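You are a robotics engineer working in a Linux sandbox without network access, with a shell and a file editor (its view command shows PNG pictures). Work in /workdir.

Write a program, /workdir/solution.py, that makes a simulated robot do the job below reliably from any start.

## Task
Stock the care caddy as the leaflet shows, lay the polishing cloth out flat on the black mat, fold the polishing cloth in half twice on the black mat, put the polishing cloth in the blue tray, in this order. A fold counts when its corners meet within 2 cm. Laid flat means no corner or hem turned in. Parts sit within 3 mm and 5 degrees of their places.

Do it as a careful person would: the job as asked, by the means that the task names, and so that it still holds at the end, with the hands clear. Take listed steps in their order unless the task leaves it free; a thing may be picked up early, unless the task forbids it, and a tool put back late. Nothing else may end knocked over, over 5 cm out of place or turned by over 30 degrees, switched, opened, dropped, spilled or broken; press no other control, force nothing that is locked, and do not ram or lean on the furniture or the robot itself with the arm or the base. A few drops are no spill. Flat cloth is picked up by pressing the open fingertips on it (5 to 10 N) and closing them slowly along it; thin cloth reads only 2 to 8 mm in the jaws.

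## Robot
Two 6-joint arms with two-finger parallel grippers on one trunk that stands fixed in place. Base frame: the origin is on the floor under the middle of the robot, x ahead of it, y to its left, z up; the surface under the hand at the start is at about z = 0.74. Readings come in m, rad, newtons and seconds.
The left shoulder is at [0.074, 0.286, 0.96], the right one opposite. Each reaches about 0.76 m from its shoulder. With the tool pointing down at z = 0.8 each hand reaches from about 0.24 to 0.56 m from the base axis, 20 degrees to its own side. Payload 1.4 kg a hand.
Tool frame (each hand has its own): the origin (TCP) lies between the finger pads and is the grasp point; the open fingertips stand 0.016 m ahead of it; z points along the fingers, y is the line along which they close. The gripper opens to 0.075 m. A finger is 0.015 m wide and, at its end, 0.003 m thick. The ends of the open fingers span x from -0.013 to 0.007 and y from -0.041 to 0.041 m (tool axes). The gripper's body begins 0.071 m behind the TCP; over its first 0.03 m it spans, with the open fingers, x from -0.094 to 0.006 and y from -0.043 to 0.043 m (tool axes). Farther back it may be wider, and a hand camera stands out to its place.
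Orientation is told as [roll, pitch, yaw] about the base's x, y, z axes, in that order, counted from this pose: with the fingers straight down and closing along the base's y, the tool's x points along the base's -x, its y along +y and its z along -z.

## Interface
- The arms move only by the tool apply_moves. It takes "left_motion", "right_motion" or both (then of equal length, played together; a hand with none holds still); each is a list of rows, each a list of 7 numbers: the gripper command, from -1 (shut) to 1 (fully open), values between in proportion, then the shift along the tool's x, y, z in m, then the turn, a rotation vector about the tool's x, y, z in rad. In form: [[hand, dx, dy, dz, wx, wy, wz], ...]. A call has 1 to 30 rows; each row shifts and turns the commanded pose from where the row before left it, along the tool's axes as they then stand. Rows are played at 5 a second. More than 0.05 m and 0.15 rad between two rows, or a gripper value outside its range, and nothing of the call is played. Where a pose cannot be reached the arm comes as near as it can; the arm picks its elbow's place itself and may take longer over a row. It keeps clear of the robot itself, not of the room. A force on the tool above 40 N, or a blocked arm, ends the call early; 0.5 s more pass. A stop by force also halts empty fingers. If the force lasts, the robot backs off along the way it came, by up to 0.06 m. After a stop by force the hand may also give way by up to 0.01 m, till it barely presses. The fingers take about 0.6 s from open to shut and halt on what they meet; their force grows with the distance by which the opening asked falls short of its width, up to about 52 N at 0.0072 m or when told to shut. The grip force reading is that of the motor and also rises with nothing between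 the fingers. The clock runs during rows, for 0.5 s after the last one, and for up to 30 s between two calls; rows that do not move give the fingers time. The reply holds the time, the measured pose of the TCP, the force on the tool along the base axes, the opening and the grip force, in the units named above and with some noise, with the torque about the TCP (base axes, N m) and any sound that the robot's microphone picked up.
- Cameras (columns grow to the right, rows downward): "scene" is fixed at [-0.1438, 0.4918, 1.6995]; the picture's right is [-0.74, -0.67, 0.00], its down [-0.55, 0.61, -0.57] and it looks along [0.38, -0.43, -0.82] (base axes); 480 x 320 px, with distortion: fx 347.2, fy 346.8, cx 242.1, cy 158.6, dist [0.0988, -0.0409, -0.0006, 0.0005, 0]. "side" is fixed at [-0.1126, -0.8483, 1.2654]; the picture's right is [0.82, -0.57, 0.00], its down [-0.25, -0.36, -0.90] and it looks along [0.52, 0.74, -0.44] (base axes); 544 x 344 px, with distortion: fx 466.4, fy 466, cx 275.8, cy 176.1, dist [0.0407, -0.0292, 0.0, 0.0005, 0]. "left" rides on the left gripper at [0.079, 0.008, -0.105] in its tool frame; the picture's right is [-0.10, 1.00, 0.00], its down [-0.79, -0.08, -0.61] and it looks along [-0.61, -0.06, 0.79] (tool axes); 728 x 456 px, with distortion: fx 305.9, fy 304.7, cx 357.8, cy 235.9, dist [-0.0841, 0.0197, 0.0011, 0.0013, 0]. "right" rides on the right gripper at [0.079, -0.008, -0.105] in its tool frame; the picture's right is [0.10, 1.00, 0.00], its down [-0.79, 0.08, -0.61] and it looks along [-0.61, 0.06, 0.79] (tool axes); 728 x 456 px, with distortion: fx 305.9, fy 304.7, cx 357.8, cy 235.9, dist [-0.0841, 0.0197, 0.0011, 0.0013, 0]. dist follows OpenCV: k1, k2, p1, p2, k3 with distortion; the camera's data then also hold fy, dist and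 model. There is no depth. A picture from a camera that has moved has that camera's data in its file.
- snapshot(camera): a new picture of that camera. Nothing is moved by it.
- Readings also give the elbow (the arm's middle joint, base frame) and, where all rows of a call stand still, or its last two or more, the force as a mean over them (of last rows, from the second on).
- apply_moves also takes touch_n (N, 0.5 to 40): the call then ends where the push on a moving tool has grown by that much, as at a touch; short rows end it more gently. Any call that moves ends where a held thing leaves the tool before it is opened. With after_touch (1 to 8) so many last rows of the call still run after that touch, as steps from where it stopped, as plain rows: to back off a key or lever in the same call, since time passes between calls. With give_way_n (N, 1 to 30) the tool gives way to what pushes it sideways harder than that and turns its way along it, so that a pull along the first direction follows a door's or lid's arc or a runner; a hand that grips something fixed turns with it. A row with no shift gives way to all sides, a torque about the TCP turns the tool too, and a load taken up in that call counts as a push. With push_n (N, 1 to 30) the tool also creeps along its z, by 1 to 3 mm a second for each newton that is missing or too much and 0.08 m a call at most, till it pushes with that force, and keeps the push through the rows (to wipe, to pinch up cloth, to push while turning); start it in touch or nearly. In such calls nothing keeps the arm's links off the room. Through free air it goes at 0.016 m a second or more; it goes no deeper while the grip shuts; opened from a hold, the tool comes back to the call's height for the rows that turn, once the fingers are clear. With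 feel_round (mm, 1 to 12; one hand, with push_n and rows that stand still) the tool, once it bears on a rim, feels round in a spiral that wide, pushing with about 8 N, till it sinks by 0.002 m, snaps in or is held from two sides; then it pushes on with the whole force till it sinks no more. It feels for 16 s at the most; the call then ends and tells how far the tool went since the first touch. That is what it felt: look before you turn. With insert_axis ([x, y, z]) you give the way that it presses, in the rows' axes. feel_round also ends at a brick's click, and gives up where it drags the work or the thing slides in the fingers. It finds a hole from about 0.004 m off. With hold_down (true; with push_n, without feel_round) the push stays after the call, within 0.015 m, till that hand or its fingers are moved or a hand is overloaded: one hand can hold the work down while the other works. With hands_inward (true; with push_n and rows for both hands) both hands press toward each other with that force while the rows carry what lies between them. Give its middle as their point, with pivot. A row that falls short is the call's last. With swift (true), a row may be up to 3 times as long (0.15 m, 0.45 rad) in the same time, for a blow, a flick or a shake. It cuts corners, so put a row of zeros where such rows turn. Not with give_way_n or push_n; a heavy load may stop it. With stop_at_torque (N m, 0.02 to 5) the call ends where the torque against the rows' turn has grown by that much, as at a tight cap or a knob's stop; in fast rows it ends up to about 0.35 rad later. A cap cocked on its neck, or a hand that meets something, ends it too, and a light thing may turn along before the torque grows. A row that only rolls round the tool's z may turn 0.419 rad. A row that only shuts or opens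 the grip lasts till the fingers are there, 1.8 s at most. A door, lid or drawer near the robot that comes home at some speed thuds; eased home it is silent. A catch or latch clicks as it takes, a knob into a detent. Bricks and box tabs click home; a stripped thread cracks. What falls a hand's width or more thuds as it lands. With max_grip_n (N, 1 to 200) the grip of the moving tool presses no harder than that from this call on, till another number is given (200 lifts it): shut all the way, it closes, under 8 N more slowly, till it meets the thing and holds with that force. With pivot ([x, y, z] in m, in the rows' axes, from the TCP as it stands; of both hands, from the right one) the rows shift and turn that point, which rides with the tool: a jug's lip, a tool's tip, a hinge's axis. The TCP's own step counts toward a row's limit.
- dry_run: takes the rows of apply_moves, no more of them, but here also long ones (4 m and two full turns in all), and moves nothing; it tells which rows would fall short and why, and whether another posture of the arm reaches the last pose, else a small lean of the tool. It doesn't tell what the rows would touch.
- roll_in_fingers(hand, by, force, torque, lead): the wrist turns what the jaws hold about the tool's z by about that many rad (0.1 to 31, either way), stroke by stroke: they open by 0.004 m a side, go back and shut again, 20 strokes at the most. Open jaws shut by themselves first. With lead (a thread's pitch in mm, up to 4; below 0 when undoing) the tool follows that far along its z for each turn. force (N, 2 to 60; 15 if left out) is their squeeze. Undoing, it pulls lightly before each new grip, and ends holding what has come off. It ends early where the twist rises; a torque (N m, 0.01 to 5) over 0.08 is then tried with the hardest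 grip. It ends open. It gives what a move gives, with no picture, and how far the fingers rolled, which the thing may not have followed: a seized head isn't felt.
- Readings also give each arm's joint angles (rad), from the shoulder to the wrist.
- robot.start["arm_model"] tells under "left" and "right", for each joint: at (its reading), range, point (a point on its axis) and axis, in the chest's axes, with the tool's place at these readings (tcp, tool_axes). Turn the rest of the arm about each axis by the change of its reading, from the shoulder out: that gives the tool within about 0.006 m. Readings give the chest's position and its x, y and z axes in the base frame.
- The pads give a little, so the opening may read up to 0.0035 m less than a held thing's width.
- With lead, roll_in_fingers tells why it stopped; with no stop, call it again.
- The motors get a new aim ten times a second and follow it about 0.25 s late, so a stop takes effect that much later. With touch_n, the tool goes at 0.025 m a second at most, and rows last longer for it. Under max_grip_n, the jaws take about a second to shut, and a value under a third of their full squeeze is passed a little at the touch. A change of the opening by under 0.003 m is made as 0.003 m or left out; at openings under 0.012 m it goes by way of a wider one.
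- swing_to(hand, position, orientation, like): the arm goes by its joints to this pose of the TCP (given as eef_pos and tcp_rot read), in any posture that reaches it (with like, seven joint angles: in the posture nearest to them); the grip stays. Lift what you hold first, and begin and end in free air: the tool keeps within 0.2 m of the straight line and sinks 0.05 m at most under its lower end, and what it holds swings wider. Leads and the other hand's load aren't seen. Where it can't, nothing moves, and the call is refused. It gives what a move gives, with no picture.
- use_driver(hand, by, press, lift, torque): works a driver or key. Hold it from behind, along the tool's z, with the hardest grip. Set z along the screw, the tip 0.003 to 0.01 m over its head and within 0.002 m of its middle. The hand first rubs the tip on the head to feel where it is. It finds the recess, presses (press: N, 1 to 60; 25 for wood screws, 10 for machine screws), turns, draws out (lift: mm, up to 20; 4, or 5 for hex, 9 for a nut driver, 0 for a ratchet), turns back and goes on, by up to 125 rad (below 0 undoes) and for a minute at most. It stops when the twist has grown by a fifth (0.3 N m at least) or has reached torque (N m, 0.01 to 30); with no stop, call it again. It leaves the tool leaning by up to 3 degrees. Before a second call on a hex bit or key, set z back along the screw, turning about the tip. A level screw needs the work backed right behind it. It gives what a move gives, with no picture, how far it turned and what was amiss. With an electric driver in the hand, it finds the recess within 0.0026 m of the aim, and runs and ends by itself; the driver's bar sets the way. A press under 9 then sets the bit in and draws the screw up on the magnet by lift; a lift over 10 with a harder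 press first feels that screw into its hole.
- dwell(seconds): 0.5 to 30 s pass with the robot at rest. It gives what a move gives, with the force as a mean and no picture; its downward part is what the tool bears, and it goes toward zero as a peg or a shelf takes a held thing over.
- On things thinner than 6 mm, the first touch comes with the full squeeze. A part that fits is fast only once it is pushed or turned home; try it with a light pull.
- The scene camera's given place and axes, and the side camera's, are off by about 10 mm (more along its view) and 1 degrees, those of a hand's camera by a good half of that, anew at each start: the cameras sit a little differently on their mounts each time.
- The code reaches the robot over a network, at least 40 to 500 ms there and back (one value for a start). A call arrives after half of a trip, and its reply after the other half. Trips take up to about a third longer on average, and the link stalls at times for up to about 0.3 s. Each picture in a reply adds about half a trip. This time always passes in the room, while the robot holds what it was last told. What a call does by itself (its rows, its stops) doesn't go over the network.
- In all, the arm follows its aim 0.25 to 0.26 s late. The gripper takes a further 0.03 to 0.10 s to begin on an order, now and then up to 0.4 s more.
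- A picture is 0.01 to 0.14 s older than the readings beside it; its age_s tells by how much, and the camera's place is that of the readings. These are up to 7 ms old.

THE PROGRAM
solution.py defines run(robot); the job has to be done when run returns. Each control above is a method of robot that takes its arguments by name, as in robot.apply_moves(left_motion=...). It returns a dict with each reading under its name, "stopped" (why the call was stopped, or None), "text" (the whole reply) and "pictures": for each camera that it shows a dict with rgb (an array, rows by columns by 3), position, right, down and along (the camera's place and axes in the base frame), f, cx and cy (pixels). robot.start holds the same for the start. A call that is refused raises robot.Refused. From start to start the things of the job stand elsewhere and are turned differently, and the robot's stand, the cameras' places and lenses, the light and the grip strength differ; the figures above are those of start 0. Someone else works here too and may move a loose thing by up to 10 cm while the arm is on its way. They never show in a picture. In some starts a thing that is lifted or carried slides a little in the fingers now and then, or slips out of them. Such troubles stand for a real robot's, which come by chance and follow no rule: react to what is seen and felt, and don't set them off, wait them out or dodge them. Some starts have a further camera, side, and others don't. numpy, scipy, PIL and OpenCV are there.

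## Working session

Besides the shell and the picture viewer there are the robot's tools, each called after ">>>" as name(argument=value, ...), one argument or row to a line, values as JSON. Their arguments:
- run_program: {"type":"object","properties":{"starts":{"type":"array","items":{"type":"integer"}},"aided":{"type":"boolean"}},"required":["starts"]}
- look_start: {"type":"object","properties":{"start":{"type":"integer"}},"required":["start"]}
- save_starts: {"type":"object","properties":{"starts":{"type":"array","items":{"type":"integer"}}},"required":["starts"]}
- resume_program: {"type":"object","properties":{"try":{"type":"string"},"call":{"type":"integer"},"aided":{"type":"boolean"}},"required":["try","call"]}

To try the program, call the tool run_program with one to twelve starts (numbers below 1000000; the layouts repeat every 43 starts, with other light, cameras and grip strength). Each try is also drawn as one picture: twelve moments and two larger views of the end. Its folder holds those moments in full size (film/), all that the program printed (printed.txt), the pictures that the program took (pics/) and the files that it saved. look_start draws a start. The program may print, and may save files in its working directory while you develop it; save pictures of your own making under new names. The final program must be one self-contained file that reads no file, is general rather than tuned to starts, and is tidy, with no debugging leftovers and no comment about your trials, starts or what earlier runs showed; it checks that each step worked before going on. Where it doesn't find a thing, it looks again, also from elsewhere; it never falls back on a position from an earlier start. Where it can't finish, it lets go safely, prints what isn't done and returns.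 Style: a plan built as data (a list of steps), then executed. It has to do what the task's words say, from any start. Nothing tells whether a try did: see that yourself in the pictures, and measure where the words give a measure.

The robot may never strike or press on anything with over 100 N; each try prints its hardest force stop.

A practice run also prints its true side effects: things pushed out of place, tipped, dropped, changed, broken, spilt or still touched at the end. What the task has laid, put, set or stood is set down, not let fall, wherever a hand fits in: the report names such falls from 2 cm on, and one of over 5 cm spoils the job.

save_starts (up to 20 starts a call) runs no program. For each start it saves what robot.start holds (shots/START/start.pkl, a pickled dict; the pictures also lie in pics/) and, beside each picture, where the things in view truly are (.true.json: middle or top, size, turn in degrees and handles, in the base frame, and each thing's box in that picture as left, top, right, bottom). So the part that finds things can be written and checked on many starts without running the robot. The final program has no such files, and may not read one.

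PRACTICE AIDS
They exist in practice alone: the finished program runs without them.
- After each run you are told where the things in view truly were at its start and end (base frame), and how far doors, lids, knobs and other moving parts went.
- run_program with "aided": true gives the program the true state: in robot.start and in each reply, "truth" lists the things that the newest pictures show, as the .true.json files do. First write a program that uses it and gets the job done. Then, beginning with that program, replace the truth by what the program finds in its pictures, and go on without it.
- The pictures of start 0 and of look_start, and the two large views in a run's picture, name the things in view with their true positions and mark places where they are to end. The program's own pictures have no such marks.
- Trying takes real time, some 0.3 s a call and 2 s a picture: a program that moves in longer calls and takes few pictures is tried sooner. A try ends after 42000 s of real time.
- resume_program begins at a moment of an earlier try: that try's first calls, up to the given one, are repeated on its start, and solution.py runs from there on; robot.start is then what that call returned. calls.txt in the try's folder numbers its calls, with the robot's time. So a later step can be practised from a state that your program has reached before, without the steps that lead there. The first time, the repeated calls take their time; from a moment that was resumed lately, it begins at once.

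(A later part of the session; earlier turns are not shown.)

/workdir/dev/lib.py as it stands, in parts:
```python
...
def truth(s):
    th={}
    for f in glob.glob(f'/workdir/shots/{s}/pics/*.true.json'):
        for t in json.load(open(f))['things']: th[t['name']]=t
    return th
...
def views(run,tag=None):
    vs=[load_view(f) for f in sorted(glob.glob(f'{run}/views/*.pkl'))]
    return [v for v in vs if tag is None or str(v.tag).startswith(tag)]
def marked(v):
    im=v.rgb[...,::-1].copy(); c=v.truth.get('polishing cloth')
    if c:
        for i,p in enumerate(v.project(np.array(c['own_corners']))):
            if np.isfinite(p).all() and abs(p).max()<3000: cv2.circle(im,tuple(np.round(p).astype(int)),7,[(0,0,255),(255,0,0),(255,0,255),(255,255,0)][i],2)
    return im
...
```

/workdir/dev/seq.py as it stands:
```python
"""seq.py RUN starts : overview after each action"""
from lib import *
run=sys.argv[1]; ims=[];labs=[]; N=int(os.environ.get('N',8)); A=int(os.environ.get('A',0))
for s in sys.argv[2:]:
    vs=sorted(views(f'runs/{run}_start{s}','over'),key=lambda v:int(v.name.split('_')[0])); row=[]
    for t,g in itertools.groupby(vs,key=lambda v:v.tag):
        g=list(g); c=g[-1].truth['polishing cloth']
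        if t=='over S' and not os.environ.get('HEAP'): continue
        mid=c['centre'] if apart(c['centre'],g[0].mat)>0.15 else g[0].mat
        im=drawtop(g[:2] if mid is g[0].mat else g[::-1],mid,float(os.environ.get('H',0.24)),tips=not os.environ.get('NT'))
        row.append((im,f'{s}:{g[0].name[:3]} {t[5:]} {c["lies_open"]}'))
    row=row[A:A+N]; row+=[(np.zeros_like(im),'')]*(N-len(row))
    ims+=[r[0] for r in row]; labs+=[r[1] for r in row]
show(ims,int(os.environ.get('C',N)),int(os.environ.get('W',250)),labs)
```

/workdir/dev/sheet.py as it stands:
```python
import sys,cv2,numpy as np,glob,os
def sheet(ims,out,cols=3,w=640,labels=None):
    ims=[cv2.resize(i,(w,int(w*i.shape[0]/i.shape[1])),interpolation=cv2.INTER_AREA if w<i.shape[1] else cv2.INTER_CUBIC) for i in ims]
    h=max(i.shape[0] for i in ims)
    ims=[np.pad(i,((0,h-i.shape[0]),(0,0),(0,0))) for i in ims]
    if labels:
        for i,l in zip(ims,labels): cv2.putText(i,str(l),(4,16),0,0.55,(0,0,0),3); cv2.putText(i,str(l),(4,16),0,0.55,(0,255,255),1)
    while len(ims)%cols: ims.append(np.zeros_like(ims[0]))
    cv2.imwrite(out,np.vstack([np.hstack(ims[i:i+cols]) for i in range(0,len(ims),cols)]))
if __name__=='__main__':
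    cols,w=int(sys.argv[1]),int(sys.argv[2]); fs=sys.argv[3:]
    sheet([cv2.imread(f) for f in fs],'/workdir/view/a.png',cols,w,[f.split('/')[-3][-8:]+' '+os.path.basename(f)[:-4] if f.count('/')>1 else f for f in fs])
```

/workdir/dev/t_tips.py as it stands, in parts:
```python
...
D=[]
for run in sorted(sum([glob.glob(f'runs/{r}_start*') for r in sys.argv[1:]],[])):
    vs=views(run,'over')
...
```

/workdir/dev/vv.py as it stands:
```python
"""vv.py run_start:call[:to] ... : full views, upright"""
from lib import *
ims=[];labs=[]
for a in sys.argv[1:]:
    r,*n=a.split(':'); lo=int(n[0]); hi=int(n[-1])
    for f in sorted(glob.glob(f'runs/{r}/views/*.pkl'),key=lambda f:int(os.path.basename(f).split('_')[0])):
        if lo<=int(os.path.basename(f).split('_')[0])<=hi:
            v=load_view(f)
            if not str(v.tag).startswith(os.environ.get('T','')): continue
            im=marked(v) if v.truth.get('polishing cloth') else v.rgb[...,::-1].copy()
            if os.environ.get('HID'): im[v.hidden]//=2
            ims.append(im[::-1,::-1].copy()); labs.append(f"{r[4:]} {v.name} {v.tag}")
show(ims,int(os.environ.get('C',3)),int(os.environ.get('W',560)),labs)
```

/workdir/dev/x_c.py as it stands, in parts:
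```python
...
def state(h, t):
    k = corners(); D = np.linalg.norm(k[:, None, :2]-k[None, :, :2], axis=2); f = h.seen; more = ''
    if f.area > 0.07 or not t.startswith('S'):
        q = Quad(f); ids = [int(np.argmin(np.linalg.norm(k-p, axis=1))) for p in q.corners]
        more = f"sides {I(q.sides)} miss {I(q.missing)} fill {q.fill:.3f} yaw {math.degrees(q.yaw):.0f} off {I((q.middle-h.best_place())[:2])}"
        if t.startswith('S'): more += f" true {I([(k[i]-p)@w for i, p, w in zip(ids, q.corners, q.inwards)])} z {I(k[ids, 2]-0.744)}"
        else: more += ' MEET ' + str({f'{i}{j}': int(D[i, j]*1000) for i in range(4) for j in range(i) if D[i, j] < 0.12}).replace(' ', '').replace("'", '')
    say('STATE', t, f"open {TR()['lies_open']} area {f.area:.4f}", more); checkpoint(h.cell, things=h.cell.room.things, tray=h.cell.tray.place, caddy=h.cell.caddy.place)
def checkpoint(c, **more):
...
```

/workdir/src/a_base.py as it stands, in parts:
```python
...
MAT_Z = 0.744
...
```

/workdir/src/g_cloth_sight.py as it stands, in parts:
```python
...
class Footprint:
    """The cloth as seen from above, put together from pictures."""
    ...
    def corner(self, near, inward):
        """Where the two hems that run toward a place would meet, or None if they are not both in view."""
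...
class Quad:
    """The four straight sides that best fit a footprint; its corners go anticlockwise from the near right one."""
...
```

View /workdir/view/a.png

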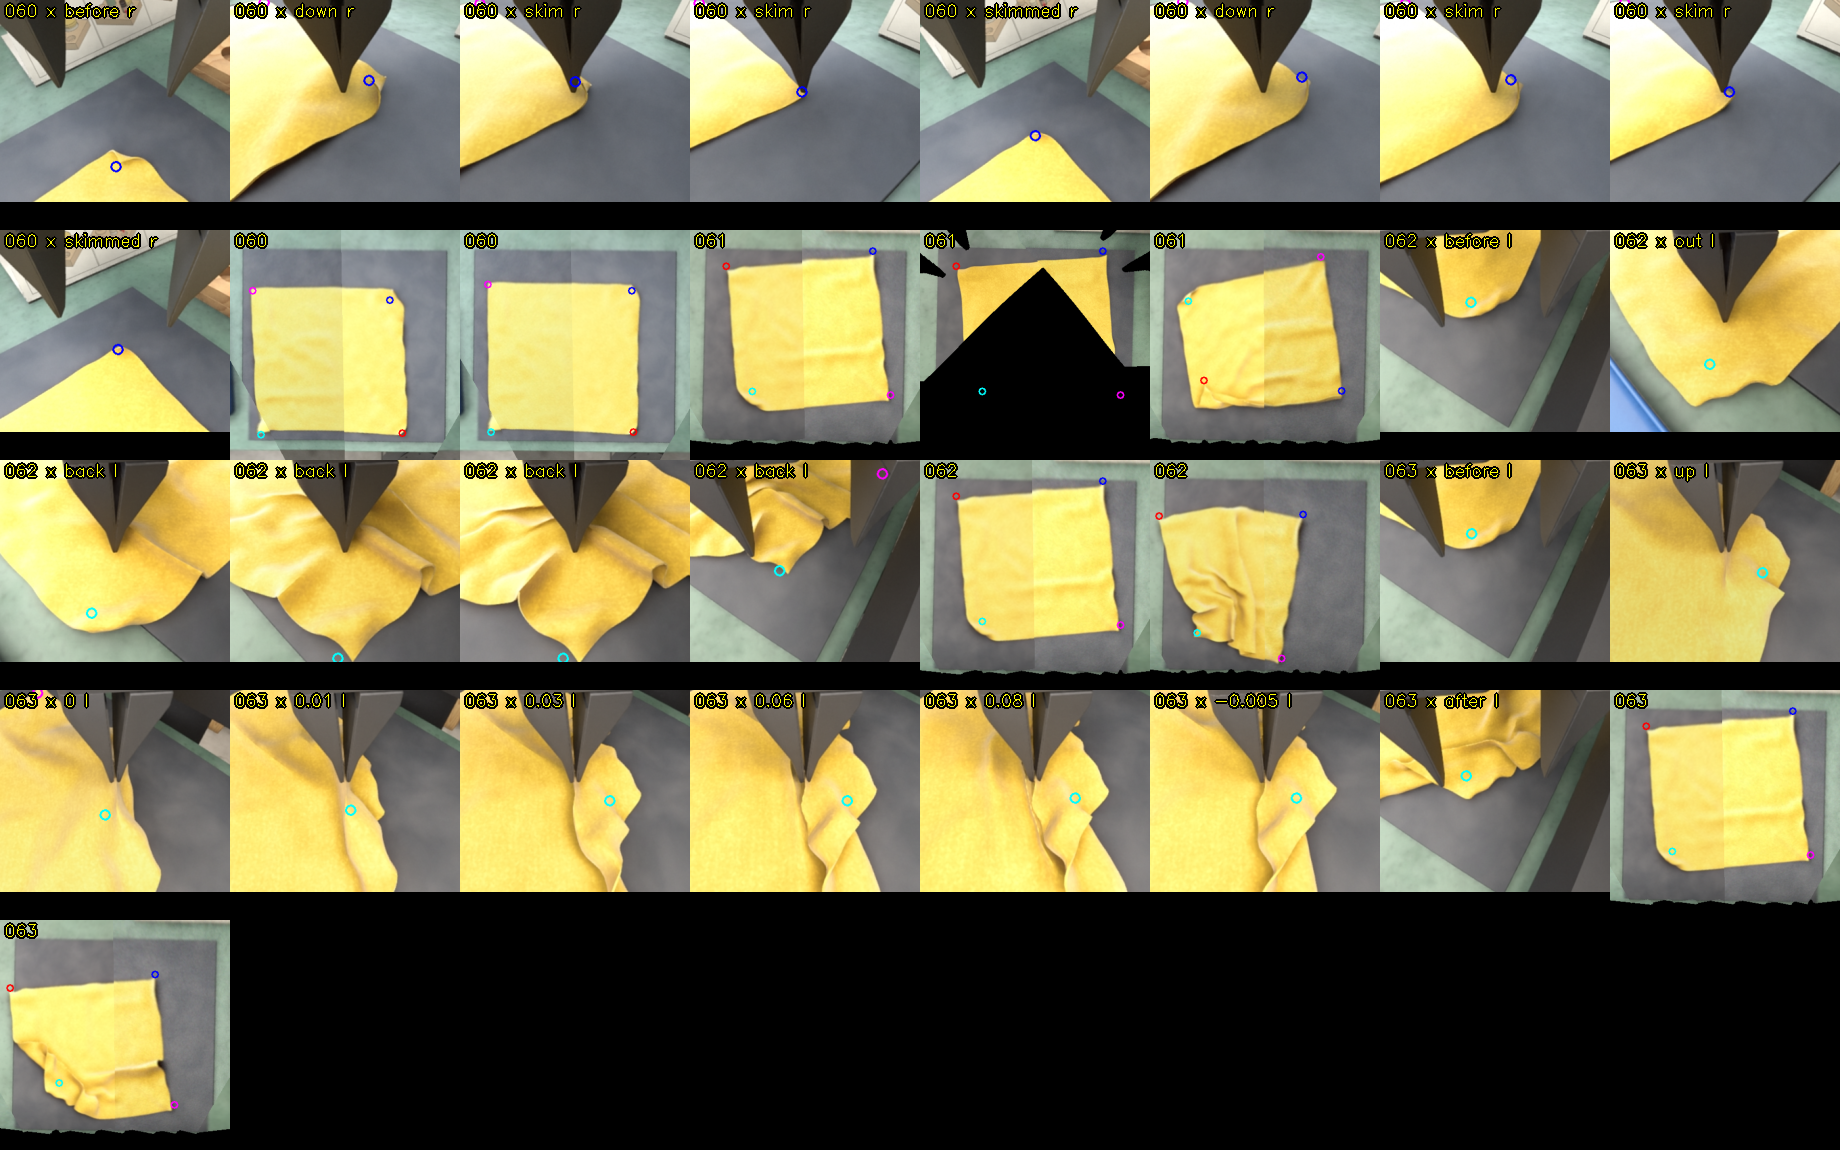

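```bash
cd /workdir && cat > dev/t_blunt.py <<'E'
from lib import *
def blunt(f, corner, inward, d=0.01):
    g=f.grid[f.mask]-corner; g=g[np.linalg.norm(g,axis=1)<0.06]@inward
    if not len(g): return 0.099
    A=(g<g.min()+d).sum()*f.step**2; return (A-d*d)/(2*d)
I=lambda v: str((np.array(v)*1000).round().astype(int).tolist()).replace(' ','')
for run in sorted(sum([glob.glob(f'runs/{r}_start*') for r in sys.argv[1:]],[])):
    vs=sorted(views(run,'over'),key=lambda v:int(v.name.split('_')[0]))
    for t,g in itertools.groupby(vs,key=lambda v:v.tag):
        g=list(g)[:2]; c=g[-1].truth['polishing cloth']
        if c['lies_open']<0.93: continue
        f=Footprint(g,g[0].mat,0.26,MAT_Z+0.003); q=Quad(f); k=np.array(c['own_corners']); ids=[int(np.argmin(np.linalg.norm(k-p,axis=1))) for p in q.corners]
        loc=[f.corner(p,w) for p,w in zip(q.corners,q.inwards)]
        print(run[5:],t[5:],'miss',I(q.missing),'local',I([np.min((f.outline-p)@w) if p is not None else .099 for p,w in zip(loc,q.inwards)]),'blunt',I([blunt(f,p,w) for p,w in zip(q.corners,q.inwards)]),'true',I([(k[i]-p)@w for i,p,w in zip(ids,q.corners,q.inwards)]),'z',I(k[ids,2]-.744))
E
./py dev/t_blunt.py 055 056 060
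```

```text
055_start0 S3 miss [0,2,4,24] local [-2,2,2,24] blunt [1,2,4,16] true [4,-5,-5,47] z [9,10,1,1]
055_start0 S4 miss [0,4,7,20] local [-2,3,4,21] blunt [2,2,5,9] true [5,-5,-2,49] z [8,10,1,1]
055_start0 S5 miss [0,-1,1,19] local [-2,-1,1,20] blunt [1,1,3,10] true [6,-7,-10,46] z [7,6,1,1]
055_start0 S6 miss [0,0,0,20] local [-1,0,0,20] blunt [2,2,3,12] true [6,-6,-9,49] z [7,6,1,1]
055_start0 S7 miss [3,-2,4,20] local [-1,0,5,22] blunt [1,1,2,12] true [10,-9,-8,49] z [5,5,6,1]
055_start0 S8 miss [2,3,7,5] local [0,1,6,7] blunt [3,2,3,5] true [7,-2,-3,9] z [5,6,6,1]
055_start10 S2 miss [6,2,-3,2] local [4,4,-2,4] blunt [4,3,1,2] true [10,-4,-8,3] z [3,2,8,8]
055_start11 S6 miss [22,8,-2,0] local [22,6,-4,3] blunt [19,5,3,2] true [13,12,-1,-8] z [-3,2,1,1]
055_start11 S7 miss [21,9,-1,1] local [21,6,-3,3] blunt [18,5,4,3] true [13,12,-2,-9] z [-3,2,1,1]
055_start11 S8 miss [13,5,1,-1] local [17,1,-3,2] blunt [10,4,3,2] true [4,11,1,-10] z [-3,1,1,1]
055_start11 S9 miss [1,3,2,2] local [5,0,2,0] blunt [6,4,5,3] true [-4,7,2,-5] z [1,3,1,1]
055_start11 F1 miss [1,1,5,6] local [5,2,0,2] blunt [5,3,3,3] true [-5,6,5,-3] z [1,2,1,1]
055_start13 S4 miss [2,3,5,13] local [3,5,7,12] blunt [5,2,8,8] true [0,-3,11,11] z [11,2,18,19]
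055_start13 S5 miss [1,2,3,-6] local [1,1,3,-5] blunt [3,2,8,1] true [-1,-4,10,4] z [10,2,18,16]
055_start16 S3 miss [10,2,-4,4] local [8,1,-4,2] blunt [3,3,1,1] true [-6,-7,3,5] z [1,1,5,1]
055_start16 S4 miss [2,3,1,-1] local [3,2,-1,1] blunt [3,4,1,2] true [-9,-3,9,-3] z [1,1,6,1]
055_start23 S4 miss [0,4,-2,2] local [0,5,1,-1] blunt [2,3,1,3] true [5,1,-14,5] z [10,4,10,1]
055_start31 S4 miss [-7,3,3,3] local [-5,1,4,4] blunt [0,3,2,3] true [0,6,-7,-1] z [9,1,3,1]
055_start5 S3 miss [-2,-1,-2,0] local [0,-3,2,-2] blunt [2,4,2,3] true [-18,0,13,4] z [5,2,12,17]
055_start5 S4 miss [0,-1,-1,1] local [1,-2,2,0] blunt [2,2,2,5] true [-17,1,14,5] z [4,2,9,17]
055_start8 S3 miss [0,9,12,-8] local [-3,12,8,-2] blunt [2,12,4,1] true [1,26,7,-9] z [16,11,1,11]
055_start8 S4 miss [5,3,10,-6] local [2,6,6,-2] blunt [4,8,5,2] true [5,20,6,-8] z [16,12,1,8]
055_start8 S5 miss [0,4,4,-7] local [-2,6,0,-3] blunt [4,9,4,3] true [0,21,-1,-10] z [17,12,1,7]
055_start8 S6 miss [-3,3,7,-2] local [-2,2,8,-3] blunt [3,9,5,2] true [-2,16,0,-6] z [17,14,1,5]
055_start8 S9 miss [-1,5,3,-7] local [-1,4,2,-5] blunt [3,10,2,2] true [-1,17,2,-11] z [12,11,5,5]
055_start9 S3 miss [2,1,5,-1] local [7,-3,5,-4] blunt [2,4,3,2] true [1,4,-1,2] z [12,16,3,6]
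055_start9 S4 miss [-1,-1,2,-2] local [2,-2,2,-3] blunt [3,4,3,2] true [0,1,-1,0] z [10,12,4,5]
056_start8 R miss [1,9,12,-8] local [-2,12,8,-2] blunt [3,11,5,1] true [1,25,6,-8] z [16,11,1,11]
056_start8 E miss [-3,-1,3,2] local [2,-2,5,-2] blunt [3,8,5,1] true [-2,6,-1,-1] z [17,16,1,5]
060_start8 R miss [1,9,13,-8] local [-2,12,10,-1] blunt [2,11,5,1] true [2,25,7,-9] z [16,11,1,11]
060_start8 E miss [3,4,9,-6] local [1,5,6,-2] blunt [4,11,5,2] true [4,10,3,-8] z [16,17,1,8]
```

```bash
cd /workdir && N=8 W=225 ./py dev/seq.py 055 1 2 31 11
```

```text
(no output)
```

View /workdir/view/a.png

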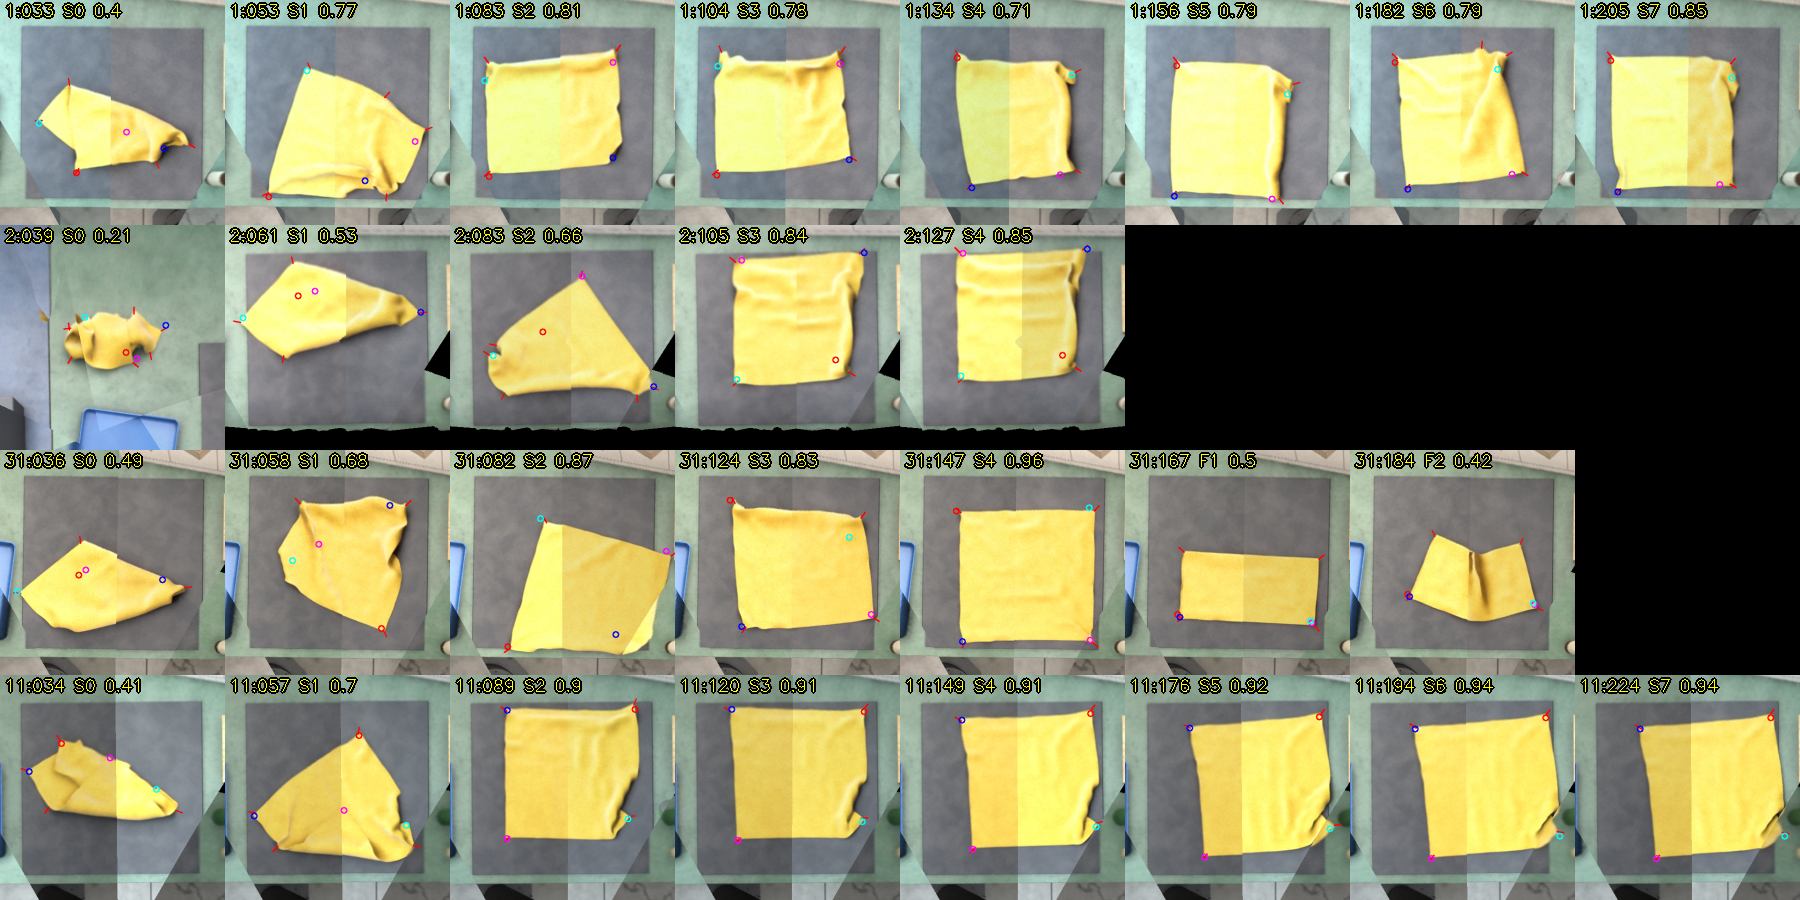

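```bash
cd /workdir && T='over' C=3 W=600 ./py dev/vv.py 055_start16:196:197 055_start16:225:233 055_start5:215:223 && grep -A14 "^21[3-9]" runs/055_start16/calls.txt | head -0
```

```text
(no output)
```

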